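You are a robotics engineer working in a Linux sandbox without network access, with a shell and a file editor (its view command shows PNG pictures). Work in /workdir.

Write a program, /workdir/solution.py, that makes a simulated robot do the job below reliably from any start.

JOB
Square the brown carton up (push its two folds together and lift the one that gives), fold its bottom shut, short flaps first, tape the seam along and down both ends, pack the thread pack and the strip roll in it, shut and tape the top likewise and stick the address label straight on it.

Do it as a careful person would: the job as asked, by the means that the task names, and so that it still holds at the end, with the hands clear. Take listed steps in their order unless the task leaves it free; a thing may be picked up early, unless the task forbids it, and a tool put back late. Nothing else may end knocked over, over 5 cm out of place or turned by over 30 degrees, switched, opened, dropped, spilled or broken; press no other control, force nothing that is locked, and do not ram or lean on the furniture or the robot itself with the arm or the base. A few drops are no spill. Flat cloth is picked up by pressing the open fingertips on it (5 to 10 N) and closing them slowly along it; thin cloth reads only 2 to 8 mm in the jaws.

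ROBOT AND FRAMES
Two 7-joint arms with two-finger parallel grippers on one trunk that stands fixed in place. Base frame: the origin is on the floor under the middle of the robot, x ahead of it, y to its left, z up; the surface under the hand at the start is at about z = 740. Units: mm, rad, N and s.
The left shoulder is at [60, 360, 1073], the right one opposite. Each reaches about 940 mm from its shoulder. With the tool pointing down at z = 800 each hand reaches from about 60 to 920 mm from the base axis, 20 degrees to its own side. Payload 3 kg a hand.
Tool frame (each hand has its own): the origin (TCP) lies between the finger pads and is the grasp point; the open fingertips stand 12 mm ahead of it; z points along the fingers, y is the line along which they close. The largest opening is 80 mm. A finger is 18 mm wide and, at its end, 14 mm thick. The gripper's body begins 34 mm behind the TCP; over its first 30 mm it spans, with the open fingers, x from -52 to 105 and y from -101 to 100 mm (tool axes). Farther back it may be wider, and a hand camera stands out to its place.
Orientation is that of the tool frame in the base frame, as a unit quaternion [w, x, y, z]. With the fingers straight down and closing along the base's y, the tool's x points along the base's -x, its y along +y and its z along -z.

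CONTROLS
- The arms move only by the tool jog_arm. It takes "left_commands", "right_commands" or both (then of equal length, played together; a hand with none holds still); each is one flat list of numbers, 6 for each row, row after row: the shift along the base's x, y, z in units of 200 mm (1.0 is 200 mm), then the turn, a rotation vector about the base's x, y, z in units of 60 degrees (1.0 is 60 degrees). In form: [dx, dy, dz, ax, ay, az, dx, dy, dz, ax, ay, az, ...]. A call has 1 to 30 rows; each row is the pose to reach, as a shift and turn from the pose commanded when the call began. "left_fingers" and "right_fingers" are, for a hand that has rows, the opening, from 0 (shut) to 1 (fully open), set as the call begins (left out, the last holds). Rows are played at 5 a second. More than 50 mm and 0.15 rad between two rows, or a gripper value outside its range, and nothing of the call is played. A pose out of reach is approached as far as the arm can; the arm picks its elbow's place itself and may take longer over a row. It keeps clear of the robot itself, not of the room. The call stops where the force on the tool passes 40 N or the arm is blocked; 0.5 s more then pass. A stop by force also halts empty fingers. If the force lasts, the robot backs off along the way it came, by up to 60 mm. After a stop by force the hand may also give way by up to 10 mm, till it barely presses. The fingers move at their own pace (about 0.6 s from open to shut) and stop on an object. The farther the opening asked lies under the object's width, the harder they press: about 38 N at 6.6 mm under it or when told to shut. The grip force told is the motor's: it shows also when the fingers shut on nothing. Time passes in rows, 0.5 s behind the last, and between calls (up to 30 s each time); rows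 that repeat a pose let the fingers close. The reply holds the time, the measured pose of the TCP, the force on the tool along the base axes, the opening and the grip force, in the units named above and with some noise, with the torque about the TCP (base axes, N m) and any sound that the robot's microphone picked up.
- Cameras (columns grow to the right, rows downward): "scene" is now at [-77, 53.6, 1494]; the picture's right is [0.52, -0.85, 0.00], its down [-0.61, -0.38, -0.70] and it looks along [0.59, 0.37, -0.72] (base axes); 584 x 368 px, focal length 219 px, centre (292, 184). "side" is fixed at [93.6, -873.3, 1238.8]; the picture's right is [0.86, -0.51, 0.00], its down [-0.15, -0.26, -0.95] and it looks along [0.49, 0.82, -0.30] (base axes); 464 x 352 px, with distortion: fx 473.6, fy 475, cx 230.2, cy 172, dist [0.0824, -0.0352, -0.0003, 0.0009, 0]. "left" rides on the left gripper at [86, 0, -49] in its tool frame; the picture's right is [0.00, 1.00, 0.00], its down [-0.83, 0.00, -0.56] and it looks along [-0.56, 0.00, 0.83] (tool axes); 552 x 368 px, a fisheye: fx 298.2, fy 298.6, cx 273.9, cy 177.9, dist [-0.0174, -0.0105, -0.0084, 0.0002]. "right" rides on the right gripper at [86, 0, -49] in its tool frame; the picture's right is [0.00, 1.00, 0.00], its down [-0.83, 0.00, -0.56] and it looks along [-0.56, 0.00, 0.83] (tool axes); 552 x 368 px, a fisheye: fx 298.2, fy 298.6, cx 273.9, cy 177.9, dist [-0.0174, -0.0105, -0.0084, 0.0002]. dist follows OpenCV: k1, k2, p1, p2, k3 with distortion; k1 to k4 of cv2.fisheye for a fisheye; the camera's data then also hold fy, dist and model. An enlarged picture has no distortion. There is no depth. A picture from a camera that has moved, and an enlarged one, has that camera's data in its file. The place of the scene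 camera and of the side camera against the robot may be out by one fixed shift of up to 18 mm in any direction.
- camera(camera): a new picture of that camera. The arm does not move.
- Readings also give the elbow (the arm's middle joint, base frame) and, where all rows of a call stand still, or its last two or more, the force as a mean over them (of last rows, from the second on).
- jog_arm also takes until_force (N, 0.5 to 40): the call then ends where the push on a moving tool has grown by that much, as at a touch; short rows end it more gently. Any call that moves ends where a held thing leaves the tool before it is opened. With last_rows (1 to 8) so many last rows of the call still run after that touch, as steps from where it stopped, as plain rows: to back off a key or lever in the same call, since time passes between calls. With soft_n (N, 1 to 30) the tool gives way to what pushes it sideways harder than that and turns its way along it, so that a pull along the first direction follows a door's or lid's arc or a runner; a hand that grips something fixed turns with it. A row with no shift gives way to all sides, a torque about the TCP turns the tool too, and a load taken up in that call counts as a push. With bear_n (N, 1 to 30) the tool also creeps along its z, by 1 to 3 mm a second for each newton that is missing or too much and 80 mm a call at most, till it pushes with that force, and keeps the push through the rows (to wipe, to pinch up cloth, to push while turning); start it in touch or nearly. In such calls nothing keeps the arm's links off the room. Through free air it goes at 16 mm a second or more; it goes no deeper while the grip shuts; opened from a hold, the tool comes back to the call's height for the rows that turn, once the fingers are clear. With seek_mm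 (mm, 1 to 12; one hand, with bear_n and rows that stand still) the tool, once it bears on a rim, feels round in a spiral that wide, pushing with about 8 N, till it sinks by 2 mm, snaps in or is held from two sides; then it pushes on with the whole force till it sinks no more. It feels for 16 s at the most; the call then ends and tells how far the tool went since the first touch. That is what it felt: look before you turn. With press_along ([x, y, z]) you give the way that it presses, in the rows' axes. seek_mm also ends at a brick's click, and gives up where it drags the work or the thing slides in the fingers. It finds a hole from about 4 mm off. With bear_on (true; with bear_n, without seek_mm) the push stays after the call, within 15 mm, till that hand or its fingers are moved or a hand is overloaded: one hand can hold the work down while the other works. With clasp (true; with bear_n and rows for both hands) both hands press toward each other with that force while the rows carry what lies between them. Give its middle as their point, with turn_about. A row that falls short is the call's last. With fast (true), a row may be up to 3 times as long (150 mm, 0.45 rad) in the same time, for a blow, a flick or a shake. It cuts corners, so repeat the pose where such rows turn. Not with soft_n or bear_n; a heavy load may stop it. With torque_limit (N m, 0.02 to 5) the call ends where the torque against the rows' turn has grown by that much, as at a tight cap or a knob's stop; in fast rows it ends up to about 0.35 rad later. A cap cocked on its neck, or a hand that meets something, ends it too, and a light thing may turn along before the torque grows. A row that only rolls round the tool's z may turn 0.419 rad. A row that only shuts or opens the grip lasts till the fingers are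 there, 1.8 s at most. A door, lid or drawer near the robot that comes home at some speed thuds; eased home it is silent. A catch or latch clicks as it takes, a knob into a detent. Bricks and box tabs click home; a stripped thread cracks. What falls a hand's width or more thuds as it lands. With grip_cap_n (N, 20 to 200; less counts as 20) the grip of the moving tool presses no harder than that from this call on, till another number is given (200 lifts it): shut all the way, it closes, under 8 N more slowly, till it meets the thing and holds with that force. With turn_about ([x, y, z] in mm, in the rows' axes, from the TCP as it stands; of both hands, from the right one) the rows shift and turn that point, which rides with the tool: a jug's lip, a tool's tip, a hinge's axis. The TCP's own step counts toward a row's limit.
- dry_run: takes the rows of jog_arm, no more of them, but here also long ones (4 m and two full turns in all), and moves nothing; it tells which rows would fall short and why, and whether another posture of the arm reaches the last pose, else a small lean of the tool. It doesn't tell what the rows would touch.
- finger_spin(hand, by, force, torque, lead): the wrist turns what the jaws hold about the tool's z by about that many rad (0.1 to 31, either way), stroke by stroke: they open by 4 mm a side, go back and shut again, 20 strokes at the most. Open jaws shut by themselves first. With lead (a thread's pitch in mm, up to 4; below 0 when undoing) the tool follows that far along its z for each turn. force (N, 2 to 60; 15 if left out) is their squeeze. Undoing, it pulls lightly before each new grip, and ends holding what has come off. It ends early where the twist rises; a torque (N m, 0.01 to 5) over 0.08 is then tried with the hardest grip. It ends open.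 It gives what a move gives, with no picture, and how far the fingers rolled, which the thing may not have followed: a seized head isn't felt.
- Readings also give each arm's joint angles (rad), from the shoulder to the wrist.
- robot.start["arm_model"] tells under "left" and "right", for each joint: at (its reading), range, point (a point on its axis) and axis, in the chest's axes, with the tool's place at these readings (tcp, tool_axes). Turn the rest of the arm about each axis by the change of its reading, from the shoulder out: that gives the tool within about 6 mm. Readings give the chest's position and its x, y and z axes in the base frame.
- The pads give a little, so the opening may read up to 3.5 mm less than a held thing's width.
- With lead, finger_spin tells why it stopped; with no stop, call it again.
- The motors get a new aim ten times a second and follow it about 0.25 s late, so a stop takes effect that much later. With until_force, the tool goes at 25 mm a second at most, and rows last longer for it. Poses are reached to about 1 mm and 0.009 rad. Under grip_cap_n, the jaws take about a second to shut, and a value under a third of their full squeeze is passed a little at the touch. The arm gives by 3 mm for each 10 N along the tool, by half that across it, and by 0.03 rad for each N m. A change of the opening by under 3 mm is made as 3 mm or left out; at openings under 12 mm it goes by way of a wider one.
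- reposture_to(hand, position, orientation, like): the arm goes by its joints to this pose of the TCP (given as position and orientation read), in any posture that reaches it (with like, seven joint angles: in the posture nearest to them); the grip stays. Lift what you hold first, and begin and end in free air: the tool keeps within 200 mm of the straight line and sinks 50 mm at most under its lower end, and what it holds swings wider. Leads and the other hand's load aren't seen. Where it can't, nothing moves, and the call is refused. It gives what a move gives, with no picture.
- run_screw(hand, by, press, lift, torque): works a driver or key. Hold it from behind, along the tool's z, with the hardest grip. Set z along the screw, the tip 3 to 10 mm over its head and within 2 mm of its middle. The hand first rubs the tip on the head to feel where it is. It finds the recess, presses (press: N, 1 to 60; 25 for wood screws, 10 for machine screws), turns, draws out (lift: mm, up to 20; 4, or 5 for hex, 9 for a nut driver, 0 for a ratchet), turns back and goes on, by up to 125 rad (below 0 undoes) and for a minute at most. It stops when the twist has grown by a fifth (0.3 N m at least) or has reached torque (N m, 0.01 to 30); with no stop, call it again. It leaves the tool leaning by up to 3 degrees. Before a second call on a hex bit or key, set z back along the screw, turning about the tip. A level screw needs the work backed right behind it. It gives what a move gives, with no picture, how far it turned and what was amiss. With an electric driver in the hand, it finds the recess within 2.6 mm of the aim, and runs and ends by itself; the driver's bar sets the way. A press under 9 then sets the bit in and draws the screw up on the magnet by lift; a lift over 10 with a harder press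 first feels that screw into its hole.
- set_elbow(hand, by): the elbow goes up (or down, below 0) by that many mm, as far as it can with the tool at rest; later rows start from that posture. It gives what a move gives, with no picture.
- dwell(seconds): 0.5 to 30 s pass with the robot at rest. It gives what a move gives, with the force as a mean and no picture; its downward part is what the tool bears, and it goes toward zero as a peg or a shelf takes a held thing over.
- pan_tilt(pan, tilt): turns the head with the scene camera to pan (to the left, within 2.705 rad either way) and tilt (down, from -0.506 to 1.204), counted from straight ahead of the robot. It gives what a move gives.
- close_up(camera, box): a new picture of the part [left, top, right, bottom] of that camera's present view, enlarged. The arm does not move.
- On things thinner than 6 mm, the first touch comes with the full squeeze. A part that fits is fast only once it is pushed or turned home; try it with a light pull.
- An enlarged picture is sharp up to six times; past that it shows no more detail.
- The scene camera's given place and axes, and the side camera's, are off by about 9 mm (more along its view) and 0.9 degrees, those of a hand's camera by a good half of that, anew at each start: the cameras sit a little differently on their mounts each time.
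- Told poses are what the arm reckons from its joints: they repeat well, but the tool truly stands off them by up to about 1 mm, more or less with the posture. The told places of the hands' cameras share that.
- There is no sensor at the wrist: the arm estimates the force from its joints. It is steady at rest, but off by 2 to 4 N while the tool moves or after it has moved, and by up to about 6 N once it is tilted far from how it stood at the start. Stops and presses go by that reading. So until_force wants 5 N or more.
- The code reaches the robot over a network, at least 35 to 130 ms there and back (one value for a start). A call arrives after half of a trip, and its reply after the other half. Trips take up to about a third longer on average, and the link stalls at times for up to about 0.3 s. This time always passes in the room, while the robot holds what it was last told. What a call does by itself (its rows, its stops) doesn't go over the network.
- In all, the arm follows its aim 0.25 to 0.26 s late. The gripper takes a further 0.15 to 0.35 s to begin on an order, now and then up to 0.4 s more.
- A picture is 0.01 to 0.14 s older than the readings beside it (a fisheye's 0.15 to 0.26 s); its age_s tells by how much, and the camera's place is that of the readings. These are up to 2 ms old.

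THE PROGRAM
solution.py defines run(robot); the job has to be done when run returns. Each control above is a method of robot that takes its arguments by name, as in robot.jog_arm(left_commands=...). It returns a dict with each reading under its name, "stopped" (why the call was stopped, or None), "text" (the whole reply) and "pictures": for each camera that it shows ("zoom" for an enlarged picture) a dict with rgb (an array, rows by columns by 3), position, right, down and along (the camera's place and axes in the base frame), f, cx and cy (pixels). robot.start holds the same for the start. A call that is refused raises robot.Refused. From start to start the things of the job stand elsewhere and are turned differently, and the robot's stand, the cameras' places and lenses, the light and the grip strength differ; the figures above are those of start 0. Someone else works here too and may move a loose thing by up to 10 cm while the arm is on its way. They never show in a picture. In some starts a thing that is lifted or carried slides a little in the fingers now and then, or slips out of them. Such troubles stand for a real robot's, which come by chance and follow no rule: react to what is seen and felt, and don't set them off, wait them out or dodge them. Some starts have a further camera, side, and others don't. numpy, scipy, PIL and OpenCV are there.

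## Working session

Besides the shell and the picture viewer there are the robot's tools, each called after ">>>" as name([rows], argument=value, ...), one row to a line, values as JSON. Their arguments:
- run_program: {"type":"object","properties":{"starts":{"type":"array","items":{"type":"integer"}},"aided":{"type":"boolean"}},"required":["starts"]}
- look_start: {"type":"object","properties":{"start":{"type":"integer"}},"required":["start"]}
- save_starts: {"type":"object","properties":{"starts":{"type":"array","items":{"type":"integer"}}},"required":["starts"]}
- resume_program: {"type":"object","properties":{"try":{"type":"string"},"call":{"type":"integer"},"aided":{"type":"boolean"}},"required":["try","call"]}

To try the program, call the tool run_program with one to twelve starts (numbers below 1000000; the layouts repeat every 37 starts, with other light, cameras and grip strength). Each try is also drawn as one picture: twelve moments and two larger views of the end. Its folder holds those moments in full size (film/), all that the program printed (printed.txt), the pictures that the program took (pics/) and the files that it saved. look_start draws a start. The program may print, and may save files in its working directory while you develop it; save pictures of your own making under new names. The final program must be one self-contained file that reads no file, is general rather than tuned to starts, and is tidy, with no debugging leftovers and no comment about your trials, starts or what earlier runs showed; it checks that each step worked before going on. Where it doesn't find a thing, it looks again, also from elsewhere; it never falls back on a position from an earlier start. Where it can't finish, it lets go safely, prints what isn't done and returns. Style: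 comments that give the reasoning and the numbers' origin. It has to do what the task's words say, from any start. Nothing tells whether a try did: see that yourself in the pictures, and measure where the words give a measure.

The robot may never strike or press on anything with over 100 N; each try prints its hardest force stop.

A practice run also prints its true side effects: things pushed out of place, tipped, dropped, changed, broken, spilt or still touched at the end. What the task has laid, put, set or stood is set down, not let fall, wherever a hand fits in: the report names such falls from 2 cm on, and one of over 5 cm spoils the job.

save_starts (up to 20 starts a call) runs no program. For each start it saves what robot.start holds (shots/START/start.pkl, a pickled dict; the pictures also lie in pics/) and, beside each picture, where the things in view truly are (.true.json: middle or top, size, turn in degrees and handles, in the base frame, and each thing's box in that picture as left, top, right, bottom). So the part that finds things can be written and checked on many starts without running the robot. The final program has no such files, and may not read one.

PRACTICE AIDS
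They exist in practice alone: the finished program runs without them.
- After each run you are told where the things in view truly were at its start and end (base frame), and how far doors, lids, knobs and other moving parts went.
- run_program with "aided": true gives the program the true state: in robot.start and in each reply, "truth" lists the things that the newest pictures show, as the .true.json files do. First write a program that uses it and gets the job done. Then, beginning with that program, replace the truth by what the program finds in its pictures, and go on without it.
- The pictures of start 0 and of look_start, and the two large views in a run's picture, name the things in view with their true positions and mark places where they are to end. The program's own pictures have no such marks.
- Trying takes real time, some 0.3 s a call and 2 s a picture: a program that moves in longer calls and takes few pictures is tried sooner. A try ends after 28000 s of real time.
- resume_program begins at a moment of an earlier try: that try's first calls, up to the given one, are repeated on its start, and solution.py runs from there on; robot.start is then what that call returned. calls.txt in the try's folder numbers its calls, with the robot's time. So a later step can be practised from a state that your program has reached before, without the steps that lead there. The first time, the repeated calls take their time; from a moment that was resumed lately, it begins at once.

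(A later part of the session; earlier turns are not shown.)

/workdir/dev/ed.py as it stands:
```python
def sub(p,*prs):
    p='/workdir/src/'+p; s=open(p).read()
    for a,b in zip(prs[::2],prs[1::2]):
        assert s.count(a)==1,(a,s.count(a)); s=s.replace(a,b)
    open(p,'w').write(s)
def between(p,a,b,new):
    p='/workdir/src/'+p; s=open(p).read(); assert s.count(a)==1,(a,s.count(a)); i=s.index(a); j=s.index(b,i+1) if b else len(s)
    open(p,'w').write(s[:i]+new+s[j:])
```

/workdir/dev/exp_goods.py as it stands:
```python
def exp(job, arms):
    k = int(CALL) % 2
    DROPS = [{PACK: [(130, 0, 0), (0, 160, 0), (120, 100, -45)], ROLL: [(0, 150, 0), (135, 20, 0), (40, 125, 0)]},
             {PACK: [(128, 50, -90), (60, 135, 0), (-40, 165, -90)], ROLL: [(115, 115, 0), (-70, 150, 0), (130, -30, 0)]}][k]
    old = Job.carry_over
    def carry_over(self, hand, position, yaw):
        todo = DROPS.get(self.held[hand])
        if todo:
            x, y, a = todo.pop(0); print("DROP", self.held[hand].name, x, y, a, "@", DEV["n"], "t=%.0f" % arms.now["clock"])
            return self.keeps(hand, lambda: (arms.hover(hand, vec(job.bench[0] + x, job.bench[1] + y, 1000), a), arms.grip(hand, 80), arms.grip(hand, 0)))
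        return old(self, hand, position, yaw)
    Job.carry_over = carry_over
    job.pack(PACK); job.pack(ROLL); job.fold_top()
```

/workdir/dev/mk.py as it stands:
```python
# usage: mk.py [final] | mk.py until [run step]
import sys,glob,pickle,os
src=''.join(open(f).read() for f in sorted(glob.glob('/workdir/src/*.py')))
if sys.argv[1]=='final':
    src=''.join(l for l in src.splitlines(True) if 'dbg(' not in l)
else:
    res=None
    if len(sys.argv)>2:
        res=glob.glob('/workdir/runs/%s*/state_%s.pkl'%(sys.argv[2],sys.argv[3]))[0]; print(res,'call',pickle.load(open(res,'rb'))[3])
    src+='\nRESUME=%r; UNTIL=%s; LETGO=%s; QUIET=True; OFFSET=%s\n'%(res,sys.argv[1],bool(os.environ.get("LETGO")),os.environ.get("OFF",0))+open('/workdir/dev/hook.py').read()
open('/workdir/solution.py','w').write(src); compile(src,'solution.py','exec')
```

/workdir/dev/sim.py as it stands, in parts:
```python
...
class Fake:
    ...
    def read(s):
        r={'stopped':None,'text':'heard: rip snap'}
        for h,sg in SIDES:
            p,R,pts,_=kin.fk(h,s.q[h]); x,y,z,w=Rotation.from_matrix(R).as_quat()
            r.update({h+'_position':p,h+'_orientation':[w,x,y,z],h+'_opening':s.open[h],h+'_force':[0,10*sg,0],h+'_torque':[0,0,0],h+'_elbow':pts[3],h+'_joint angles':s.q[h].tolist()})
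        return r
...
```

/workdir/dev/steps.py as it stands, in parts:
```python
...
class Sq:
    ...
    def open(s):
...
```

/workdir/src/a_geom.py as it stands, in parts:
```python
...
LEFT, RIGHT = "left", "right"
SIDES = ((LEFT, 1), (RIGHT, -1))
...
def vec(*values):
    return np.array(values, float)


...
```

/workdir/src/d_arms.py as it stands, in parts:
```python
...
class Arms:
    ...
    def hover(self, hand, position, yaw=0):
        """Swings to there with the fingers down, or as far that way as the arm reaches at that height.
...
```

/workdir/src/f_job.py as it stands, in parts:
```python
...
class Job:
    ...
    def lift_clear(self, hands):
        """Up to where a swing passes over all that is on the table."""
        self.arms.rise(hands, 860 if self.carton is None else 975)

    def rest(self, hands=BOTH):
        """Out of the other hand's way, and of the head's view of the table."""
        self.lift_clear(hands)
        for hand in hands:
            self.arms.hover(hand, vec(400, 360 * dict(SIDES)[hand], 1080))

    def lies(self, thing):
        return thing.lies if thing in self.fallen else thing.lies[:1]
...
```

>>> resume_program(try="120_start2011", call=388, aided=true)

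```text
start 2011: the program ran to its end; ended at 1231 s after 323 calls; force stops 1, the hardest at 40 N; side effects: none; picture: runs/124_start2011/film.png
truly, at the start (base frame, mm): thread pack middle [460.0, 223.0, 765.0], turned -54.0 degrees; brown carton inside top [538.0, 18.0, 813.0], turned -122.0 degrees; strip roll middle [413.0, 332.0, 765.0], turned 22.0 degrees; address label middle [726.0, 296.0, 815.0], turned -100.0 degrees; brown carton back top flap middle [566.0, -165.0, 751.0], turned to 0.0 degrees (shut 90.0, open 0.0); brown carton back wall middle [497.0, -121.0, 751.0], turned to 178.0 degrees (shut 90.0, open 0.0); brown carton right top flap middle [546.0, -188.0, 744.0], turned to -0.0 degrees (shut 90.0, open 0.0); brown carton right wall middle [481.0, -147.0, 744.0], turned to 2.0 degrees (shut 90.0, open 0.0); brown carton front top flap middle [641.0, -47.0, 742.0], turned to 0.0 degrees (shut 90.0, open 0.0); brown carton left top flap middle [653.0, -19.0, 748.0], turned to 0.0 degrees (shut 90.0, open 0.0); brown carton left wall middle [588.0, 22.0, 748.0], turned to 2.0 degrees (shut 90.0, open 0.0); brown carton back bottom flap middle [428.0, -78.0, 751.0], turned to 0.0 degrees (shut 90.0, open 0.0); brown carton right bottom flap middle [415.0, -105.0, 744.0], turned to -0.0 degrees (shut 90.0, open 0.0); carton leaflet middle [844.0, -33.0, 873.0], turned -79.0 degrees; brown carton front bottom flap middle [503.0, 40.0, 742.0], turned to 0.0 degrees (shut 90.0, open 0.0); brown carton left bottom flap middle [522.0, 64.0, 748.0], turned to 0.0 degrees (shut 90.0, open 0.0)
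truly, at the end (base frame, mm): brown carton middle [433.0, -107.0, 787.0], turned -1.0 degrees; thread pack middle [475.0, -170.0, 772.0], turned 180.0 degrees; brown carton inside top [433.0, -179.0, 748.0], turned -1.0 degrees; strip roll middle [392.0, -192.0, 773.0], turned 171.0 degrees; address label middle [726.0, 296.0, 815.0], turned -100.0 degrees; brown carton left top flap middle [332.0, -178.0, 865.0], turned to 0.0 degrees (shut 90.0, open 0.0); brown carton back top flap middle [434.0, -279.0, 855.0], turned to -52.8 degrees (shut 90.0, open 0.0); brown carton front top flap middle [434.0, -79.0, 855.0], turned to -53.0 degrees (shut 90.0, open 0.0); brown carton right top flap middle [536.0, -180.0, 865.0], turned to -0.1 degrees (shut 90.0, open 0.0); brown carton left wall middle [332.0, -178.0, 787.0], turned to 89.1 degrees (shut 90.0, open 0.0); brown carton back wall middle [434.0, -251.0, 787.0], turned to 90.9 degrees (shut 90.0, open 0.0); brown carton right wall middle [535.0, -180.0, 787.0], turned to 89.1 degrees (shut 90.0, open 0.0); brown carton left bottom flap middle [367.0, -178.0, 746.0], turned to 90.0 degrees (shut 90.0, open 0.0); brown carton back bottom flap middle [434.0, -215.0, 742.0], turned to 90.3 degrees (shut 90.0, open 0.0); brown carton front bottom flap middle [433.0, -143.0, 742.0], turned to 90.3 degrees (shut 90.0, open 0.0); brown carton right bottom flap middle [500.0, -180.0, 746.0], turned to 90.0 degrees (shut 90.0, open 0.0)
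truly, parts that move: brown carton back top flap turns from 90 (shut) to 0 (open) degrees: 0 at the start, -75.2 to 0 on the way, -52.8 at the end; brown carton back wall turns from 90 (shut) to 0 (open) degrees: 178 at the start, 90.9 to 178 on the way, 90.9 at the end; brown carton right top flap turns from 90 (shut) to 0 (open) degrees: -0 at the start, -0.1 to 1.2 on the way, -0.1 at the end; brown carton right wall turns from 90 (shut) to 0 (open) degrees: 2 at the start, 2 to 89.1 on the way, 89.1 at the end; brown carton front top flap turns from 90 (shut) to 0 (open) degrees: 0 at the start, -74 to 0 on the way, -53 at the end; brown carton left top flap turns from 90 (shut) to 0 (open) degrees: 0 at the start, 0 to 0 on the way, 0 at the end; brown carton left wall turns from 90 (shut) to 0 (open) degrees: 2 at the start, 2 to 89.1 on the way, 89.1 at the end; brown carton back bottom flap turns from 90 (shut) to 0 (open) degrees: 0 at the start, 0 to 90.5 on the way, 90.3 at the end
                                                                                                                                                                                                                                                                                                                                                                                                                                                                                                                                                                                                                                                                                                                                                                                                                                                                                                                                                                                                                                                                                                                                                                                                                                                                                                                                                                                                                                              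                                                                                                                                                                                                                                                                                                                                                                                                                                                                                                                                                                                                                                                                                                                                                                                                                                                                                                                                                                                                                                                                                                                                                  END
```

```bash
cd /workdir; for d in runs/123_* runs/124_*; do echo $d; grep -v "^ *END" $d/printed.txt | sed 's/ b[a-z]*:.*//' | cut -c1-190 | grep -v "inside\| in \["; done
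```

```text
runs/123_start1023
  #397 spot thread pack [686.2 171.8  -0.2] lie0 tilt0 share 0.86 err [ 2.2 -0.2 -0.2]
  #401 spot thread pack [683.  170.3  -0.4] lie0 tilt0 share 0.73 err [-1.  -1.7 -0.4]
DROP thread pack 128 50 -90 @ 405 t=798
  #407 jog_arm heard: thud
  #410 SLIP left [578.  109.8 999.8] [-0.  0. -1.] after 16.0 s
  #422 measured [451.1  60.2  -0.1   0.2   0.6 -52.2 -53.7] 0.97 found [ 2.1 -1.   0.1] || C [450.0, 132.0, 787.0] y-1.0 t90
  #424 ROOM [578.  109.8   0. ] [451.1  60.2  -0.1] [ 435. -140.    0.] 18.089776118017603 104.96014070885921 || C [450.0, 132.0, 787.0] y-1.0 t90
  #441 measured [ 436.2 -140.1   -0.1    0.4    0.4  -52.4  -53.3] 0.97 found [ 0.8 -0.9  0.1] || C [435.0, -68.0, 787.0] y-1.0 t90
  #447 spot thread pack [578.8  98.6 -89.8] lie0 tilt0 share 0.47 err [-0.2 -0.4  0.2]
  #451 spot thread pack [579.8  96.7 -90.1] lie0 tilt0 share 0.87 err [ 0.8 -2.3 -0.1]
DROP thread pack 60 135 0 @ 455 t=889
  #457 jog_arm heard: thud
  #460 SLIP left [ 509.6  195.  1000. ] [-0.  0. -1.] after 15.2 s
  #472 measured [ 436.2 -140.2   -0.1    0.2    0.5  -52.4  -53.1] 0.98 found [-1.  -0.9 -0.1] || C [435.0, -68.0, 787.0] y-1.0 t90
  #474 ROOM [509.6 195.    0. ] [ 436.2 -140.2   -0.1] [ 435. -140.    0.] 115.0 114.93846487970609 || C [435.0, -68.0, 787.0] y-1.0 t90
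  #478 spot thread pack [525.8 192.7   0.2] lie0 tilt0 share 0.32 err [0.8 0.7 0.2]
  #482 spot thread pack [525.7 192.9   0.2] lie0 tilt0 share 0.87 err [0.7 0.9 0.2]
DROP thread pack -40 165 -90 @ 486 t=939
  #488 jog_arm heard: thud
  #491 SLIP left [409.7 224.8 999.7] [ 0.  0. -1.] after 15.8 s
  #503 measured [ 436.3 -140.    -0.1    0.3    0.4  -52.6  -53.5] 0.98 found [-1.1 -1.2  0. ] || C [435.0, -68.0, 787.0] y-1.0 t90
  #505 ROOM [409.7 224.8   0. ] [ 436.3 -140.    -0.1] [ 435. -140.    0.] 115.0 114.93681521024521 || C [435.0, -68.0, 787.0] y-1.0 t90
  #509 spot thread pack [409.2 212.6 -88.5] lie0 tilt0 share 0.47 err [ 0.2 -0.4  0.5]
  #513 spot thread pack [410.5 210.5 -88.8] lie0 tilt0 share 0.87 err [ 1.5 -2.5  0.2]
  #517 jog_arm heard: thud | stopped in row 7 (left hand): the held thing left the tool; the commanded pose is now the measured one
  #519 SLIP left [408.5 227.1 957.4] [-0. -0. -1.] after 6.3 s
  #532 measured [ 436.  -140.    -0.1    0.2    0.5  -52.5  -53.5] 0.98 found [-0.8 -1.  -0. ] || C [435.0, -68.0, 787.0] y-1.0 t90
  #534 ROOM [408.5 227.1   0. ] [ 436.  -140.    -0.1] [ 435. -140.    0.] 115.0 114.94905734322667 || C [435.0, -68.0, 787.0] y-1.0 t90
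  #538 spot thread pack [407.9 210.2 -85.9] lie0 tilt0 share 0.47 err [-0.1  0.2  0.1]
  #542 spot thread pack [408.8 208.4 -86.2] lie0 tilt0 share 0.87 err [ 0.8 -1.6 -0.2]
  #564 measured [ 436.  -137.5   -0.1    0.4    0.6  -52.6  -53.2] 0.98 found [-1.  -0.6  0. ] || C [435.0, -65.0, 787.0] y0.0 t90
  #581 measured [451.1  61.1   0.    0.8   0.7 -52.2 -53.3] 0.97 found [ 0.9 -2.1 -0. ] || C [450.0, 133.0, 787.0] y0.0 t90
  #589 spot strip roll [600.3 420.2   4.9] lie0 tilt0 share 1.00 err [0.3 0.2 0. ]
  #593 spot strip roll [599.9 420.7   3.4] lie0 tilt0 share 0.99 err [-0.1  0.7  0. ]
DROP strip roll 115 115 0 @ 597 t=1126
  #599 jog_arm heard: thud
  #602 SLIP left [565.4 175.9 999.8] [-0. -0. -1.] after 15.3 s
  #614 measured [450.9  62.4   0.8   0.8   0.7 -52.3 -53. ] 0.96 found [ 2.2 -2.3 -0.8] || C [449.0, 134.0, 787.0] y0.0 t90
  #616 ROOM [565.4 175.9   0. ] [450.9  62.4   0.8] [435. -80.   0.] 9.400531899844795 107.8355412419855 || C [449.0, 134.0, 787.0] y0.0 t90
  #633 measured [435.8 -81.1   0.1   0.3   0.6 -52.5 -52.5] 0.99 found [ 1.2 -2.9 -0.1] || C [435.0, -9.0, 787.0] y0.0 t90
  #639 spot strip roll [608.9 169.5   5.5] lie0 tilt180 share 0.47 err [-0.1 -0.5  0. ]
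  #643 spot strip roll [609.2 169.5  -5.5] lie0 tilt180 share 0.36 err [ 0.2 -0.5  0. ]
  #647 spot strip roll [608.7 170.1  -6.5] lie0 tilt180 share 0.98 err [-0.3  0.1  0. ]
DROP strip roll -70 150 0 @ 651 t=1212
  #653 jog_arm heard: thud
  #656 SLIP left [ 379.8  210.1 1000. ] [-0. -0. -1.] after 14.5 s
  #668 measured [435.8 -81.4   0.1   0.2   0.6 -52.8 -52.5] 0.97 found [-1.  -3.7  0. ] || C [435.0, -9.0, 787.0] y0.0 t90
  #670 ROOM [379.8 210.1   0. ] [435.8 -81.4   0.1] [435. -80.   0.] 115.0 114.91758174383585 || C [435.0, -9.0, 787.0] y0.0 t90
  #674 spot strip roll [379.6 210.5   2. ] lie0 tilt180 share 0.35 err [0.6 0.5 0. ]
  #678 spot strip roll [379.1 210.9   2.8] lie0 tilt180 share 0.85 err [0.1 0.9 0. ]
DROP strip roll 130 -30 0 @ 682 t=1262
  #684 jog_arm heard: thud
  #687 SLIP left [580.5  29.7 999.9] [-0.  0. -1.] after 15.0 s
  #699 measured [435.6 -81.3   0.1   0.2   0.7 -52.9 -52.6] 0.96 found [ 2.2 -1.1 -0. ] || C [435.0, -9.0, 787.0] y0.0 t90
  #701 ROOM [580.5  29.7   0. ] [435.6 -81.3   0.1] [435. 280.   0.] 36.53956759459532 96.93556612389452 || C [435.0, -9.0, 787.0] y0.0 t90
  #718 measured [436.  279.9   0.    0.4   0.5 -52.7 -53.4] 0.96 found [ 1.  -0.9 -0. ] || C [435.0, 352.0, 787.0] y0.0 t90
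  #724 spot strip roll [579.6  29.6   5.4] lie0 tilt180 share 0.40 err [-0.4 -0.4  0. ]
  #728 spot strip roll [579.   30.6   9.7] lie0 tilt180 share 0.88 err [-1.   0.6  0. ]
  #750 measured [435.3 278.7   0.5   0.5   0.5 -53.1 -53.8] 0.97 found [-0.3 -2.9 -0.5] || C [434.0, 351.0, 787.0] y0.0 t90
  #767 measured [450.9  60.6  -0.1   0.9   0.7 -52.1 -53.5] 0.98 found [ 1.1 -1.6  0.1] || C [450.0, 132.0, 787.0] y-1.0 t90
  #796 measured [450.   59.8   0.4  90.   90.   47.3  48.2] 0.95 found [-0.2  2.8 -0.5] || C [449.0, 132.0, 787.0] y0.0 t90
EXP OK
runs/124_start2011
  #394 spot thread pack [556.9 396.9  -0.6] lie0 tilt0 share 1.00 err [-0.1  0.9 -0.6]
  #398 spot thread pack [556.9 397.3  -0.5] lie0 tilt0 share 1.00 err [-0.1  1.3 -0.5]
DROP thread pack 130 0 0 @ 402 t=757
  #404 jog_arm heard: thud
  #407 SLIP left [ 579.8   59.9 1000.2] [ 0.  0. -1.] after 13.9 s
  #419 measured [452.6  59.8  -0.3   2.4   0.8 -52.2 -52.6] 0.92 found [-1. -1. -0.] || C [451.0, 132.0, 787.0] y0.0 t90
  #421 ROOM [579.8  59.9   0. ] [452.6  59.8  -0.3] [ 435. -180.    0.] 19.800252523642172 97.87363818390708 || C [451.0, 132.0, 787.0] y0.0 t90
  #438 measured [ 435.6 -178.8   -0.8    0.5    0.4  -52.3  -53.4] 0.90 found [-1.6 -2.2  0.8] || C [435.0, -107.0, 787.0] y-1.0 t90
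  #444 spot thread pack [664.3 -17.8 -47.6] lie0 tilt180 share 0.44 err [1.3 0.2 0.4]
  #448 spot thread pack [663.5 -17.6 -48.5] lie0 tilt180 share 0.48 err [ 0.5  0.4 -0.5]
  #452 spot thread pack [664.8 -17.3 -48.5] lie0 tilt180 share 0.99 err [ 1.8  0.7 -0.5]
DROP thread pack 0 160 0 @ 456 t=842
  #458 jog_arm heard: thud
  #461 SLIP left [ 449.9  220.3 1000. ] [-0. -0. -1.] after 13.4 s
  #473 measured [ 435.5 -178.5   -0.9    0.5    0.5  -52.2  -53.5] 0.91 found [-0.9 -1.3  0. ] 
  #475 ROOM [449.9 220.3   0. ] [ 435.5 -178.5   -0.9] [ 435. -180.    0.] 115.0 114.90784024903232 
  #479 spot thread pack [465.3 221.4   0.2] lie0 tiltNone share 0.32 
  #483 spot thread pack [465.3 221.9   0.2] lie0 tiltNone share 1.00 
DROP thread pack 120 100 -45 @ 487 t=888
  #489 jog_arm heard: thud
  #492 SLIP left [570.  160.2 999.9] [ 0. -0. -1.] after 12.2 s
  #504 measured [ 435.3 -178.3   -0.9    0.5    0.5  -52.   -53.5] 0.90 found [-0.8 -1.1 -0. ] 
  #506 ROOM [570.  160.2   0. ] [ 435.3 -178.3   -0.9] [ 435. -180.    0.] 115.0 114.90469318360468 
  #510 spot thread pack [579.5 150.  -48.6] lie0 tiltNone share 0.49 
  #514 spot thread pack [581.  150.2 -48.3] lie0 tiltNone share 0.99 
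  #536 measured [ 435.4 -175.5   -0.7    0.5    0.6  -52.2  -53.5] 0.90 found [-1.1 -0.8 -0.1] || C [435.0, -104.0, 787.0] y-1.0 t90
  #553 measured [450.9  61.5  -1.    1.1   1.  -52.4 -52.7] 0.93 found [-1.9 -2.5  1. ] || C [451.0, 134.0, 787.0] y-1.0 t90
  #561 spot strip roll [616.  309.1  -5.3] lie0 tilt0 share 1.00 err [-0.   1.1  0. ]
  #565 spot strip roll [616.4 309.7  -5.9] lie0 tilt0 share 1.00 err [0.4 1.7 0. ]
DROP strip roll 0 150 0 @ 569 t=1016
  #574 SLIP left [ 449.9  210.1 1000.3] [ 0.  0. -1.] after 12.1 s
  #586 measured [450.9  61.7  -0.9   1.2   0.8 -52.2 -53.3] 0.92 found [-1.1 -1.2 -0.1] || C [451.0, 133.0, 787.0] y-1.0 t90
  #588 ROOM [449.9 210.1   0. ] [450.9  61.7  -0.9] [435. -40.   0.] 10.277159140540727 108.96671363638983 || C [451.0, 133.0, 787.0] y-1.0 t90
  #605 measured [435.4 -39.2  -1.    0.5   1.  -52.9 -52.9] 0.89 found [-1.4 -1.8  1. ] || C [435.0, 33.0, 787.0] y-1.0 t90
  #611 spot strip roll [452.1 325.4   5.4] lie0 tilt180 share 0.49 err [0.1 2.4 0. ]
  #615 spot strip roll [451.6 324.5  -5.5] lie0 tilt180 share 0.37 err [-0.4  1.5  0. ]
  #619 spot strip roll [452.  325.1  -4.8] lie0 tilt180 share 1.00 err [-0.   2.1  0. ]
DROP strip roll 135 20 0 @ 623 t=1094
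  #625 jog_arm heard: thud
  #628 SLIP left [ 585.5   79.9 1000. ] [-0. -0. -1.] after 12.7 s
  #640 measured [435.4 -38.9  -0.9   0.3   1.  -52.7 -52.9] 0.88 found [-1.  -1.3 -0. ] || C [435.0, 33.0, 787.0] y-1.0 t90
  #642 ROOM [585.5  79.9   0. ] [435.4 -38.9  -0.9] [ 435. -180.    0.] 41.50012048175282 107.943423584834 || C [435.0, 33.0, 787.0] y-1.0 t90
  #659 measured [ 435.3 -178.1   -1.1    0.5    0.5  -52.3  -53.5] 0.90 found [-1.3 -2.9  1.1] || C [435.0, -106.0, 787.0] y-1.0 t90
  #665 spot strip roll [585.3  80.   -5. ] lie0 tilt180 share 0.35 err [0.3 1.  0. ]
  #669 spot strip roll [585.7  80.3  -6.2] lie0 tilt180 share 1.00 err [0.7 1.3 0. ]
DROP strip roll 40 125 0 @ 673 t=1170
  #675 jog_arm heard: thud
  #678 SLIP left [490.2 185.1 999.9] [ 0. -0. -1.] after 12.4 s
  #690 measured [ 435.1 -177.9   -1.1    0.5    0.6  -52.2  -53.5] 0.91 found [-0.9 -1.2 -0. ] || C [435.0, -106.0, 787.0] y-1.0 t90
  #692 ROOM [490.2 185.1   0. ] [ 435.1 -177.9   -1.1] [ 435. -180.    0.] 115.0 114.88323712504895 || C [435.0, -106.0, 787.0] y-1.0 t90
  #696 spot strip roll [490.7 186.1  -5.4] lie0 tilt180 share 0.39 err [-0.3  1.1  0. ]
  #700 spot strip roll [491.  186.5  -4.7] lie0 tilt180 share 1.00 err [-0.   1.5  0. ]
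  REFUSED after #704 reposture_to left [402.95522279905146, -187.3293690233287, 995.0] it found no way there; nothing moved
  #710 jog_arm stopped in row 4 (right hand): the force on the tool passed its limit at 40 N (the readings are from after the stop) (hand on the other arm); the commanded pose is now the mea
Traceback (most recent call last):
  File "solution.py", line 451, in rise
    self.move(ways)
    ~~~~~~~~~^^^^^^
  File "solution.py", line 1797, in new
    try: return old(self, *a, **k)
                ~~~^^^^^^^^^^^^^^^
  File "solution.py", line 435, in move
    raise Trouble(reply["stopped"])
<run_path>.Trouble: stopped in row 4 (right hand): the force on the tool passed its limit at 40 N (the readings are from after the stop) (hand on the other arm); the commanded pose is now th
FAILED stopped in row 4 (right hand): the force on the tool passed its limit at 40 N (the readings are from after the stop) (hand on the other arm); the commanded pose is now the measured on
```

```bash
cd /workdir; cat > /tmp/e.py <<'E'
exec(open('dev/ed.py').read())
sub('f_job.py',
'''        self.lift_clear(hands)
        for hand in hands:
            self.arms.hover(hand, vec(400, 360 * dict(SIDES)[hand], 1080))
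''','''        self.lift_clear(hands)
        right = -360 if self.carton is None else min(-360, self.carton[1] - 370)       # the carton may stand aside
        for hand in hands:
            self.arms.hover(hand, vec(400, 360 if hand == LEFT else right, 1080))
''')
E
python3 /tmp/e.py; python3 dev/multi.py 8 120_start1023:391 120_start2011:388 < dev/exp_goods.py; sed -n 700,1075p src/f_job.py | sed -n '45,400p'
```

```text
        self.arms.shift([LEFT], 27 * Z, step=6)
        self.arms.rise([LEFT], top + 100)
        self.arms.hover(LEFT, placed(vec(40, 230, top + 130), self.carton))

    def fetch_gun(self):
        """Takes the gun and turns it upright beside the carton. If it has slid in the fingers, they hold it
        less firmly, and if it has fallen, the arm may be twisted: then it is put back and taken anew."""
        arms = self.arms
        for attempt in range(TRIES):
            if GUN in self.fallen:
                self.take(GUN)
                self.put_back(RIGHT)
                self.measure_struck()
                self.realign()
                self.rest()
            self.take(GUN)
            if not (self.carry(RIGHT, *gun_route(self.where[GUN], (*GUN_SPOT, -90)), *GUN_RISING, step=30)
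                    and self.keeps(RIGHT, lambda: arms.swing(RIGHT, GUN_READY, TAPING, at=self.bench))):
                continue
            swivel, sunk = self.seat()
            if abs(swivel) < 3 + attempt and abs(sunk) < 6 + attempt:
                return
            self.return_gun()
        raise Trouble("the tape gun keeps slipping")

    def measure_struck(self):
        """The carton's place after the gun may have hit it, its long flaps being taped or not."""
        try:
            self.measure_flaps(self.middle, 90, 55, hidden=True)
        except Trouble:
            self.measure_shut(self.middle)

    def realign(self):
        """Sets the carton back if it has been shoved off the work place."""
        if np.any(np.abs(self.carton - self.bench) > (30, 30, 10)):
            self.rest()
            self.tip(HALF_WIDE, self.middle + vec(0, 10, 1), (0, 26), 0, 50, FOLDING, by=0)
            self.measure_struck()

    def right_gun(self):
        """A gun that has slipped out may lie cramped, stand on an edge or lie plate up: gets it back
        onto its plate, in the open."""
        arms = self.arms
        self.measure_struck()
        self.fallen.update(GOODS)       # it may have knocked them over
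        by_carton = CELLS[..., 1] > min(placed(CARTON_PLAN, self.carton)[:, 1].min(), self.bench[1] - HALF_WIDE) - 15
        self.where[FALLEN_GUN] = self.where[GUN]
        for _ in range(TRIES):
            self.rest([LEFT])
            place = self.where[GUN] = self.find(FALLEN_GUN)
            lie = self.lie[FALLEN_GUN]
            grip, roll = vec(-lie.back, 0, lie.grip), placed(lie.solids[1], place)
            side = (lie is ON_ROLLER) - (lie in ON_ROLL)        # where the hand leans out to topple it
            hand = [part + grip for part in (*hand_solids(50)[1], block((-45, 45), (0, 215 * side), (0,)))]
            cramped = by_carton | BY_LEAFLET & (np.linalg.norm(roll.mean(0)[:2] - IN_THE_OPEN) > 100)
            try:
                if lie is not ON_HEAD and (footprint([*lie.solids, *hand], [place]) & cramped).any():
                    self.draw_gun(vec(*roll.mean(0)[:2], roll[:, 2].max()), place[2] + np.arange(-360, 181, 180) if side else ())
                elif lie is ON_PLATE:
                    self.fallen.remove(GUN)
                    return
                else:
                    arms.hover(RIGHT, placed(vec(-lie.back, 0, max(lie.grip + 100, 960)), place), place[2])
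                    arms.grip(RIGHT, 50)
                    if not arms.go(RIGHT, (grip, None), at=place, step=8, until_force=10):
                        self.topple_gun(place, side) if side else self.flip_gun(place)
            except Trouble:     # it has rocked or jammed under the hand: look again
                if self.held.pop(RIGHT, None):
                    arms.go(RIGHT, (vec(*arms.aim[RIGHT][0][:2], 790), None), step=4, until_force=8)
                    arms.grip(RIGHT, 70)
        raise Trouble("the tape gun doesn't get back onto its plate")

    def draw_gun(self, roll, yaws):
        """Draws the gun by its roll between carton and leaflet into the open; from beyond the right hand's reach,
        the left one draws it half way. A roll on edge is gripped, at one of the `yaws`; else the shut fingers
        press on it with 8 N, off its middle if the carton leaves no room there."""
        arms, room = self.arms, distance(footprint([CARTON_PLAN], [self.carton]))
        stops = [roll[:2], np.minimum(roll[:2], (670, 0)), np.minimum(roll[:2], (670, -200)), IN_THE_OPEN]
        hand, stops = (LEFT, stops[:2]) if roll[1] > 30 and np.hypot(roll[0] - 60, roll[1] + 360) > 770 else (RIGHT, stops)
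        ways = [(yaw, 0, 80) for yaw in yaws] + [(0, 0, 0)] + [
            (yaw, off * way, 0) for off in (20, 35) for yaw, way in ((90, -Y), (180, X), (-180, X))]
        route, opening = max((([vec(*stop, yaw) + aside for stop in stops], opening)
                              for yaw, aside, opening in ways if WRIST[hand][0] < yaw < WRIST[hand][1]),
                             key=lambda way: min(room[footprint(hand_solids(0)[1], along(way[0]))].min(), 12))
        x, y, yaw = route[0]
        if hand == LEFT:
            self.rest([RIGHT])
        arms.hover(hand, vec(x, y, 1020), yaw)
        arms.go(hand, (vec(x, y, 930), None), fingers=opening, step=15)
        touched = arms.go(hand, (vec(x, y, roll[2] - (20 if opening else 0)), None), step=4, until_force=8)
        if opening and not touched:
            arms.grip(hand, 0, grip_cap_n=20)
            arms.shift([hand], 3 * Z, step=1.5)
        elif touched and arms.aim[hand][0][2] < roll[2] + 27:
            arms.shift([hand], -2.5 * Z, step=0.5, hold=1)     # slowly: the gun is rigid
        else:
            return
        arms.go(hand, *((vec(x, y, arms.aim[hand][0][2]), None) for x, y, _ in route), step=10)
        arms.grip(hand, opening)
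        self.where[FALLEN_GUN][:2] += stops[-1] - roll[:2]

    def topple_gun(self, place, side):
        """Twists it 15 degrees past its tipping point, so high that the hand's body clears the table."""
        arms, turn = self.arms, rot(Y, 6) @ rot(X, -40 * side) @ down()
        arms.grip(RIGHT, 0, grip_cap_n=200)
        self.held[RIGHT] = FALLEN_GUN
        if self.carry(RIGHT, (vec(-45, 20 * side, 790), turn), at=place, turn=4):
            del self.held[RIGHT]
            arms.grip(RIGHT, 70)
            arms.go(RIGHT, (vec(-45, 20 * side, 790) - 80 * turn[:, 2], None), at=place, step=10)

    def flip_gun(self, place):
        """Lifted by its tail in a light grip, the gun swivels till it hangs 20 off the vertical. Then its
        head is set down the other way round, and the tail is lowered."""
        arms, (x, y), length = self.arms, GUN_SPOT, 275       # from that grip to the gun's far end
        arms.grip(RIGHT, 0, grip_cap_n=20)
        self.held[RIGHT] = FALLEN_GUN
        arc = [placed(vec(190 - length * cos(a), 0, 765 + length * sin(a)), place) for a in range(10, 71, 10)]
        up = [(p, None) for p in (*arc, vec(arc[-1][0], min(arc[-1][1], -200), 1040), vec(x, y, 1060))
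              if p[2] > self.lie[FALLEN_GUN].grip]
        over = [(vec(x, y + 110 - length * cos(a), 772 + (length - 10) * sin(a)), rot(X, min(1.15 * a, 70)) @ down(-90))
                for a in range(70, -1, -10)]
        if (self.carry(RIGHT, *up, step=15) and self.carry_over(RIGHT, vec(x, y, 1060), -90)
                and self.carry(RIGHT, *over, step=15, turn=4)):
            del self.held[RIGHT]
            arms.grip(RIGHT, 40)
            self.where[FALLEN_GUN] = vec(x, y - 65, 90)

    def seat(self):
        """By how much the gun has swivelled between the pads and slid towards the fingertips, from its
        handle's edges in the hand's picture. The handle's corners are round, so it looks square."""
        position, turn = self.arms.pose(RIGHT)
        handle = block((-11, 120), (-11.5, 11.5), (-11.5, 11.5))

        def shape(n):
            return [position + (handle @ rot(Z, -n[2]) @ rot(Y, -n[0]) + (0, n[3], n[1])) @ turn.T]

        numbers, _ = fit([self.view(RIGHT)], handle_red, shape, np.zeros(4), (10, 10, 5, 5), (40, 24, 12, 6, 4, 4))
        dbg(self, "seat", numbers, "%.2f" % _)
        return numbers[:2]

    def return_gun(self):
        x, y, _ = self.arms.aim[RIGHT][0] - self.bench
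        off_carton = [(vec(x, y, 1100), None), gun_pose(vec(0, -60, 990), 12)] if y > -200 else []
        self.where[GUN] = vec(*GUN_SPOT, -90)
        if not (self.carry(RIGHT, *off_carton, GUN_READY, at=self.bench) and self.carry(RIGHT, *GUN_RISING[::-1], step=30)):
            self.take(GUN)
        self.put_back(RIGHT)
        self.rest([RIGHT])

    def seal(self, middle):
        self.middle, top = middle, middle + LONG_HINGE + 1.75
        for _ in range(TRIES):
            self.rest()
            self.fetch_gun()
            kept = self.keeps(RIGHT, lambda: self.tape(top))
            self.stand_off(top)
            self.rest([LEFT])
            if kept:
                self.return_gun()
                self.measure_shut(middle)
                self.realign()
                if self.taped(top):
                    return
        raise Trouble("the tape doesn't hold the flaps")

    def taped(self, top):
        """Looks from two opposite corners: the seam and both ends must be redder than the card beside them."""
        self.arms.move(pair((vec(0, 150, top + 140), down(-90))), at=self.carton - (0, 0, 58))
        shares = []
        for hand, side in SIDES:
            view = self.view(hand)
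            for line in (block(side * np.arange(0, 96, 5), (0,), (top,)),
                         block((side * HALF_LONG,), (0,), top - np.arange(8, 41, 3))):
                middle, *beside = (sample(view.red, view.pixels(placed(line + y * Y, self.carton))[None]) for y in (0, -45, 45))
                shares.append(np.mean(middle - np.mean(beside, axis=0) > 0.05))     # tape adds 0.18, or 0.1 seen aslant
                dbg(self, "tape", (100 * (middle - np.mean(beside, axis=0))).astype(int))
        self.arms.move(pair((vec(0, 150, top + 200), down(-90))), at=(*self.carton[:2], 0))
        return min(shares) > 0.7

    def tape(self, top):
        """Runs the gun's roller up the far end, along the seam towards the robot and down the near end.
        Each point is (x, height over the top, lean of the gun[, side that is pressed, force])."""
        arms = self.arms
        shift, length = 4.0, ROLLER[0]       # learnt by touch: the ends' offset along x, the roller's reach
        far, on_top, near, end = X, Z, -X, HALF_LONG + 8.5      # the roller is soft: 8.5 from the wall
        seated = arms.opening(RIGHT)
        deep = 42       # with the tape's loose end, a good half of the wall, as on the leaflet

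        def roll(*points, step=5, turn=3):
            """Gives how far (x, z) the roller stays from the last point: 0 if it presses as asked."""
            arms.go(RIGHT, *(gun_pose(vec(x + shift, 0, top + up), lean, length, seat, *push) for x, up, lean, *push in points),
                    at=self.carton, step=step, turn=turn, hold=1)
            (x, up, _, *push), (position, axes) = points[-1], arms.pose(RIGHT)
            lever = axes @ roller_in_hand(length, seat)
            # A weak grip is levered open: the handle then turns in it by the extra opening over the fingers' 18.
            give = max(arms.opening(RIGHT) - seated - 0.2, 0) / 18 * np.sign(np.cross(lever, sum(push, np.zeros(3)))[1])
            roller = position + rot(Y, np.degrees(give)) @ lever - placed(vec(x + shift, 0, top + up), self.carton)
            dbg(self, "roll", points[-1][:3], roller, "shift %.1f L %.1f" % (shift, length), arms.force(RIGHT), arms.now["right_torque"][1], arms.opening(RIGHT), arms.heard.count("rip"))
            if np.linalg.norm(arms.force(RIGHT)) > 18:
                raise Trouble("the tape gun is caught on the carton")
            return (rot(Z, -self.carton[2]) @ roller)[[0, 2]]

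        def lean_on(point):
            nonlocal shift
            for _ in range(7):
                miss = roll(point, step=3)[0]
                shift += miss
                if abs(miss) < 1:
                    return
            raise Trouble("the roller doesn't find the carton's end")

        self.hold_shut(top, -67)
        # The push on a wall slowly levers a weak grip open, so more is asked towards the end of each wall.
        creep = np.clip(2 * (29 - arms.now["right_grip_force"]), 2, 16)
        for attempt in range(3):
            seat = self.seat()
            roll((end + 21, 60, -15), step=40, turn=8)
            roll((end + 15, -deep, -15), (end + 7, -deep, -20), step=10, turn=4)
            lean_on((end, -deep, -22, (6 + attempt) * far))
            arms.heard = ""
            roll((end, -3 + 0.2 * creep, -22, (6 + attempt + creep) * far), step=7)
            roll((end, -3, -22, 3 * far), step=8)
            if "rip" in arms.heard:
                break
            roll((end + 15, -3, -15), (end + 21, 60, -15), step=10)
            shift += 2
        else:
            raise Trouble("the tape doesn't stick to the carton's end")
        # Round the edge without a push, and down well past the flaps' ends, which would catch the roller.
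        roll((end + 2, 10, -22), (end - 2, 19, -20), (92, 18, -15), step=3)
        if abs(roll((89, 12, -15, 7 * on_top), (75, 12, -15, 7 * on_top), step=3)[0]) > 6:
            raise Trouble("the roller is caught at the carton's edge")
        arms.heard = ""
        self.stand_off(top)
        for x, lean, force in ((55, 5, 10), (10, 12, 10), (-40, 12, 10), (-70, 25, 9), (-90, 42, 6)):
            miss = roll((x, 12, lean, force * on_top), step=6)[1]
            if lean < 20:
                length += 0.6 * miss
                shift -= 0.6 * miss * sin(22)
        if "rip" not in arms.heard:
            raise Trouble("no tape comes off the roll")
        # Pressing on the near end would slide the carton away, so the left hand holds it again.
        self.hold_shut(top, 78)
        roll((-101, 12, 45, 6 * on_top), step=3)
        # Till it bears on the wall, the roller is up to 8 higher than asked, and it mustn't land on the edge.
        roll((-116, 12, 52), (-124, 4, 60), (-122, -13, 62), step=3)
        shift -= 2
        lean_on((-end, -13, 62, 6 * near))
        roll((-end, -deep, 50, (5.5 + 0.75 * creep) * near), step=7)
        arms.heard = ""
        for lean in (46, 42, 38, 34, 30):       # tilting brings the blade onto the tape
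            roll((-end, -deep, lean, (2 + 0.75 * creep) * near))
            if "snap" in arms.heard:
                break
        else:
            raise Trouble("the tape doesn't tear off")
        roll((-end - 25, -deep, lean))

    # ------------------------------------------------------------ the label

    def peel(self):
        """The left hand takes the label by its free end and draws it up off the feeder. Gives the hand's
        turn in the label's axes."""
        arms, end = self.arms, vec(-48, 0, 815)     # 9 in from that end
        for attempt in range(5):
            place = self.find(LABEL)
            turn = peeling(np.clip(22 - place[2], 20, 45))      # keeps the arm's posture, and its elbow off the wall
            arms.swing(LEFT, (end + (-70, 0, 170), turn), PEELING, at=place)
            arms.go(LEFT, (end + (-70, 0, 110), turn), at=place, fingers=36, step=20)
            if not self.still_at(LABEL, place, 7 + attempt):
                continue
            arms.go(LEFT, (end + (-50, 0, 3), turn), at=place, step=20)
            arms.go(LEFT, (end + 3 * Z, turn), (end + 22 * Z, turn), at=place, step=6, hold=1)
            arms.grip(LEFT, 0, grip_cap_n=200)
            arms.go(LEFT, *((end + (-back, 0, up), turn) for back, up in ((10, 40), (25, 70), (40, 110), (60, 200))),
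                    at=place, step=10)
            if self.paper_share(placed(block(range(-20, 51, 10), range(-30, 31, 10), (815,)), place)) < 0.6:
                return turn
        raise Trouble("the label doesn't come off its feeder")

    def paper_share(self, points):
        view = self.view(LEFT)
        likeness = sample(view.likeness(paper), view.pixels(points)[None])
        share = np.sum(likeness > 0) / max(np.count_nonzero(likeness), 1)
        dbg(self, "paper", share)
        return share

    def label(self):
        """The left hand lays the label down, far end first; the right hand presses that end on and then
        dabs all over it. It goes lengthwise beside the seam, as on the leaflet."""
        arms, middle = self.arms, vec(-18, 30, ON_BOTTOM + LONG_HINGE + 1.75)    # leaves the hand's body off the carton
        self.rest()
        turn = self.peel()

        def over(x, y, z, turn=None):
            return middle + (x, y, z), turn

        arms.go(LEFT, over(-18, 100, 150, turn), over(-18, 0, 110), at=self.carton, hold=2)
        # The label hangs from the fingers; they go back as they sink, so that it lies down flat.
        arms.go(LEFT, over(-19, 0, 85), over(-30, 0, 68), over(-39, 0, 48), over(-46, 0, 27), at=self.carton, step=5, hold=1)
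        if self.paper_share(placed(middle + block(range(20, 51, 10), range(-30, 31, 10), (0,)), self.carton)) < 0.5:
            raise Trouble("the label didn't come along")
        arms.go(RIGHT, over(97, -180, 130, down(90)), over(42, 0, 60, down(180)), over(42, 0, 25), at=self.carton, fingers=0)
        arms.go(RIGHT, over(42, 0, 8), at=self.carton, step=3, hold=2)      # 4 into the top, about 12 N
        arms.go(LEFT, over(-45, 0, 29), at=self.carton, fingers=14, hold=3)
        arms.go(LEFT, over(-58, 0, 32), over(-83, 0, 40), at=self.carton, step=3)
        arms.go(RIGHT, over(42, 0, 28), over(110, -110, 60), at=self.carton, step=20)        # lets the left hand rise
        arms.go(LEFT, over(-65, 0, 90), at=self.carton)
        arms.hover(LEFT, vec(400, 360, 1080))
        for x, y in ((17, 0), (-13, 0), (-43, 0), (-43, 22), (0, 22), (43, 22), (43, -22), (0, -22), (-43, -22)):
            arms.go(RIGHT, over(x, y, 28), over(x, y, 17), at=self.carton, step=15)
            arms.go(RIGHT, over(x, y, 8), at=self.carton, step=3, hold=2)
            arms.shift([RIGHT], 20 * Z, step=10)
        arms.go(RIGHT, over(57, -140, 150, down(90)), at=self.carton)
        self.rest([RIGHT])
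        if not self.labelled(middle):
            raise Trouble("the label isn't straight on the carton")
        self.rest()

    def labelled(self, middle):
        self.arms.hover(LEFT, placed(middle + (-50, 0, 170), self.carton))
        self.arms.grip(LEFT, 80)
        aim = vec(*placed(middle, self.carton)[:2], self.carton[2])
        place, share = fit([self.view(LEFT)], paper, rigid([LABEL.solids[0] + (middle[2] - LABEL.top) * Z]), aim, (10, 10, 5))
        dbg(self, "label", place - aim, share)
        return share > 0.5 and abs(place[2] - aim[2]) < 5

    # ------------------------------------------------------------ giving up

    def let_go(self):
        """Puts back what the hands hold and takes them clear, each as far as it can be done."""
```

>>> resume_program(try="120_start2011", call=388)

```text
start 2011: the program ran to its end; ended at 1358 s after 380 calls; force stops 0; side effects: none; picture: runs/125_start2011/film.png
truly, at the start (base frame, mm): thread pack middle [460.0, 223.0, 765.0], turned -54.0 degrees; brown carton inside top [538.0, 18.0, 813.0], turned -122.0 degrees; strip roll middle [413.0, 332.0, 765.0], turned 22.0 degrees; address label middle [726.0, 296.0, 815.0], turned -100.0 degrees; brown carton back top flap middle [566.0, -165.0, 751.0], turned to 0.0 degrees (shut 90.0, open 0.0); brown carton back wall middle [497.0, -121.0, 751.0], turned to 178.0 degrees (shut 90.0, open 0.0); brown carton right top flap middle [546.0, -188.0, 744.0], turned to -0.0 degrees (shut 90.0, open 0.0); brown carton right wall middle [481.0, -147.0, 744.0], turned to 2.0 degrees (shut 90.0, open 0.0); brown carton front top flap middle [641.0, -47.0, 742.0], turned to 0.0 degrees (shut 90.0, open 0.0); brown carton left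 top flap middle [653.0, -19.0, 748.0], turned to 0.0 degrees (shut 90.0, open 0.0); brown carton left wall middle [588.0, 22.0, 748.0], turned to 2.0 degrees (shut 90.0, open 0.0); brown carton back bottom flap middle [428.0, -78.0, 751.0], turned to 0.0 degrees (shut 90.0, open 0.0); brown carton right bottom flap middle [415.0, -105.0, 744.0], turned to -0.0 degrees (shut 90.0, open 0.0); carton leaflet middle [844.0, -33.0, 873.0], turned -79.0 degrees; brown carton front bottom flap middle [503.0, 40.0, 742.0], turned to 0.0 degrees (shut 90.0, open 0.0); brown carton left bottom flap middle [522.0, 64.0, 748.0], turned to 0.0 degrees (shut 90.0, open 0.0)
truly, at the end (base frame, mm): brown carton middle [459.0, 135.0, 787.0], turned -1.0 degrees; thread pack middle [498.0, 71.0, 772.0], turned 179.0 degrees; strip roll middle [416.0, 49.0, 773.0], turned 172.0 degrees; address label middle [726.0, 296.0, 815.0], turned -100.0 degrees; brown carton front top flap middle [458.0, 108.0, 857.0], turned to 47.8 degrees (shut 90.0, open 0.0); brown carton back top flap middle [459.0, 18.0, 856.0], turned to 49.4 degrees (shut 90.0, open 0.0); brown carton left top flap middle [393.0, 64.0, 831.0], turned to 87.2 degrees (shut 90.0, open 0.0); brown carton right top flap middle [525.0, 62.0, 831.0], turned to 87.3 degrees (shut 90.0, open 0.0); brown carton back wall middle [459.0, -9.0, 787.0], turned to 90.9 degrees (shut 90.0, open 0.0); brown carton left wall middle [357.0, 64.0, 787.0], turned to 89.1 degrees (shut 90.0, open 0.0); brown carton right wall middle [561.0, 62.0, 787.0], turned to 89.1 degrees (shut 90.0, open 0.0); brown carton front bottom flap middle [458.0, 99.0, 742.0], turned to 90.2 degrees (shut 90.0, open 0.0); brown carton back bottom flap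 middle [459.0, 27.0, 742.0], turned to 90.2 degrees (shut 90.0, open 0.0)
truly, parts that move: brown carton back top flap turns from 90 (shut) to 0 (open) degrees: 0 at the start, -74.8 to 90.3 on the way, 49.4 at the end; brown carton back wall turns from 90 (shut) to 0 (open) degrees: 178 at the start, 90.9 to 178 on the way, 90.9 at the end; brown carton right top flap turns from 90 (shut) to 0 (open) degrees: -0 at the start, -0.2 to 108.8 on the way, 87.3 at the end; brown carton right wall turns from 90 (shut) to 0 (open) degrees: 2 at the start, 2 to 89.1 on the way, 89.1 at the end; brown carton front top flap turns from 90 (shut) to 0 (open) degrees: 0 at the start, -73.8 to 90.3 on the way, 47.8 at the end; brown carton left top flap turns from 90 (shut) to 0 (open) degrees: 0 at the start, 0 to 113.9 on the way, 87.2 at the end; brown carton left wall turns from 90 (shut) to 0 (open) degrees: 2 at the start, 2 to 89.1 on the way, 89.1 at the end; brown carton back bottom flap turns from 90 (shut) to 0 (open) degrees: 0 at the start, 0 to 90.5 on the way, 90.2 at the end
                                                                                                                                                                                                                                                                                                                                                                                                                                                                                                                                                                                                                                                                                                                                                                                                                                                                                                                                                                                                                                                                                                                                                                                                                                                                                                                                                  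                                                                                                                                                                                                                                                                                                                                                                                                                                                                                                                                                                                                                                                                                                                                                                                                                                                                                                                                                                                                                                                                                                                                                                                                                                              END
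```

```bash
cd /workdir; for d in runs/125_*; do echo $d; grep -v "^ *END" $d/printed.txt | sed 's/ b[a-z]*:.*//' | cut -c1-190 | grep -v "inside\| in \[\|spot\|thud$\|measured"; done
```

```text
runs/125_start2011
DROP thread pack 130 0 0 @ 402 t=757
  #407 SLIP left [ 579.9   59.8 1000.1] [ 0. -0. -1.] after 12.4 s
  #421 ROOM [579.9  59.8   0. ] [452.5  60.   -0.2] [ 435. -180.    0.] 19.901004999748107 97.80047526804898 
DROP thread pack 0 160 0 @ 456 t=837
  #461 SLIP left [449.9 220.2 999.8] [-0. -0. -1.] after 13.3 s
  #475 ROOM [449.9 220.2   0. ] [ 435.9 -179.5   -0.7] [ 435. -180.    0.] 115.0 114.93686129765885 
DROP thread pack 120 100 -45 @ 487 t=882
  #492 SLIP left [ 570.2  160.2 1000. ] [ 0. -0. -1.] after 12.5 s
  #506 ROOM [570.2 160.2   0. ] [ 435.8 -179.5   -0.7] [ 435. -180.    0.] 115.0 114.94127093165584 
DROP strip roll 0 150 0 @ 569 t=1008
  #574 SLIP left [ 450.1  209.8 1000.1] [ 0.  0. -1.] after 12.3 s
  #588 ROOM [450.1 209.8   0. ] [450.   62.3  -0.7] [435. -60.   0.] 9.982484660644369 108.83830368930329 
DROP strip roll 135 20 0 @ 623 t=1086
  #628 SLIP left [585.   79.9 999.5] [-0.  0. -1.] after 13.9 s
  #642 ROOM [585.   79.9   0. ] [435.2 -58.8  -1.1] [ 435. -180.    0.] 41.18507011041744 108.93986799827165 
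DROP strip roll 40 125 0 @ 673 t=1164
  #678 SLIP left [490.1 184.2 999.8] [-0.  0. -1.] after 13.0 s
  #692 ROOM [490.1 184.2   0. ] [ 435.9 -178.6   -0.7] [ 435. -180.    0.] 115.0 114.90850421541282 
EXP OK
```

```bash
cd /workdir; cp -r src /tmp/src_bak_6; python3 dev/mk.py final; wc solution.py; python3 -m pyflakes solution.py 2>&1 | head; grep -n -i "dbg\|debug\|todo\|trial\|start [0-9]\|truth\|open(\|pickle\|earlier run\|showed" solution.py | head -20; cat src/a_geom.py; sed -n '/giving up/,$p' src/f_job.py; awk 'length>135' solution.py | wc -l
```

```text
 1753 11881 94218 solution.py
python3.13: No module named pyflakes
927:        self.slide_open(best)
1134:    def push_open(self):
1158:        self.push_open()
1246:    def slide_open(self, goal):
1347:                    self.slide_open(self.bench)
"""Makes up a carton, packs it, tapes it and labels it, with two arms.

Things are found by fitting their known outlines to their colours in the hands' pictures; the hand
cameras' mounts are first measured on the flat carton. The carton is drawn to a work place that both
hands get all round, and every later move is laid out in the carton's own axes. It is measured anew
after each step, which is also the check that the step worked. Card springs back, so each crease is
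bent past its goal, or held till the tape is on. Sizes are those of the things themselves; pushes are
set as depths, from the arm's give of 3 mm for 10 N along the tool and half that across it.
"""
import cv2
import numpy as np
from scipy.spatial.transform import Rotation

# Lengths are in mm and angles in degrees throughout, except for joint angles (rad).
TABLE = 740.0
X, Y, Z = np.eye(3)
LEFT, RIGHT = "left", "right"
SIDES = ((LEFT, 1), (RIGHT, -1))


class Trouble(Exception):
    """A step that did not work."""


# ---------------------------------------------------------------- geometry

def vec(*values):
    return np.array(values, float)


def unit(v):
    return np.asarray(v, float) / np.linalg.norm(v)


def sin(angle):
    return np.sin(np.radians(angle))


def cos(angle):
    return np.cos(np.radians(angle))


def wrap(angle, period=360):
    return (angle + period / 2) % period - period / 2


def rot(axis, angle):
    return Rotation.from_rotvec(unit(axis) * np.radians(angle)).as_matrix()


def down(yaw=0):
    """Fingers straight down; at yaw 0 they close along y and the camera is on the robot's side."""
    return rot(Z, yaw) @ np.diag([-1.0, 1.0, -1.0])


def placed(points, place):
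    """Points given in a thing's own axes, for the thing at place = (x, y, yaw)."""
    c, s = cos(place[2]), sin(place[2])
    return np.asarray(points, float) @ vec([c, s, 0], [-s, c, 0], [0, 0, 1]) + vec(place[0], place[1], 0)


def block(xs, ys, zs):
    return np.array([(x, y, z) for x in xs for y in ys for z in zs], float)


def drum(x, y, radius, zs):
    return np.array([(x + radius * cos(a), y + radius * sin(a), z) for a in range(0, 360, 15) for z in zs])

    # ------------------------------------------------------------ giving up

    def let_go(self):
        """Puts back what the hands hold and takes them clear, each as far as it can be done."""
        for hand, side in SIDES:
            try:
                if hand not in self.held:
                    self.arms.grip(hand, max(self.arms.opening(hand), 30))
                    self.arms.shift([hand], vec(0, 15 * side, 30), step=5)
                elif hand == RIGHT:
                    self.return_gun()
                else:
                    self.put_back(hand)
                self.rest([hand])
            except (Trouble, self.arms.robot.Refused) as trouble:
                print(f"The {hand} hand can't get clear: {trouble}")


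def run(robot):
    job = Job(robot)
    steps = job.steps()
    for number, (_, step) in enumerate(steps):
        try:
            step()
        except (Trouble, robot.Refused) as trouble:
            print(f"Stopped: {trouble}. Not done: {'; '.join(what for what, _ in steps[number:])}.")
            job.let_go()
            return
    print("The carton is packed, taped and labelled.")
0
```

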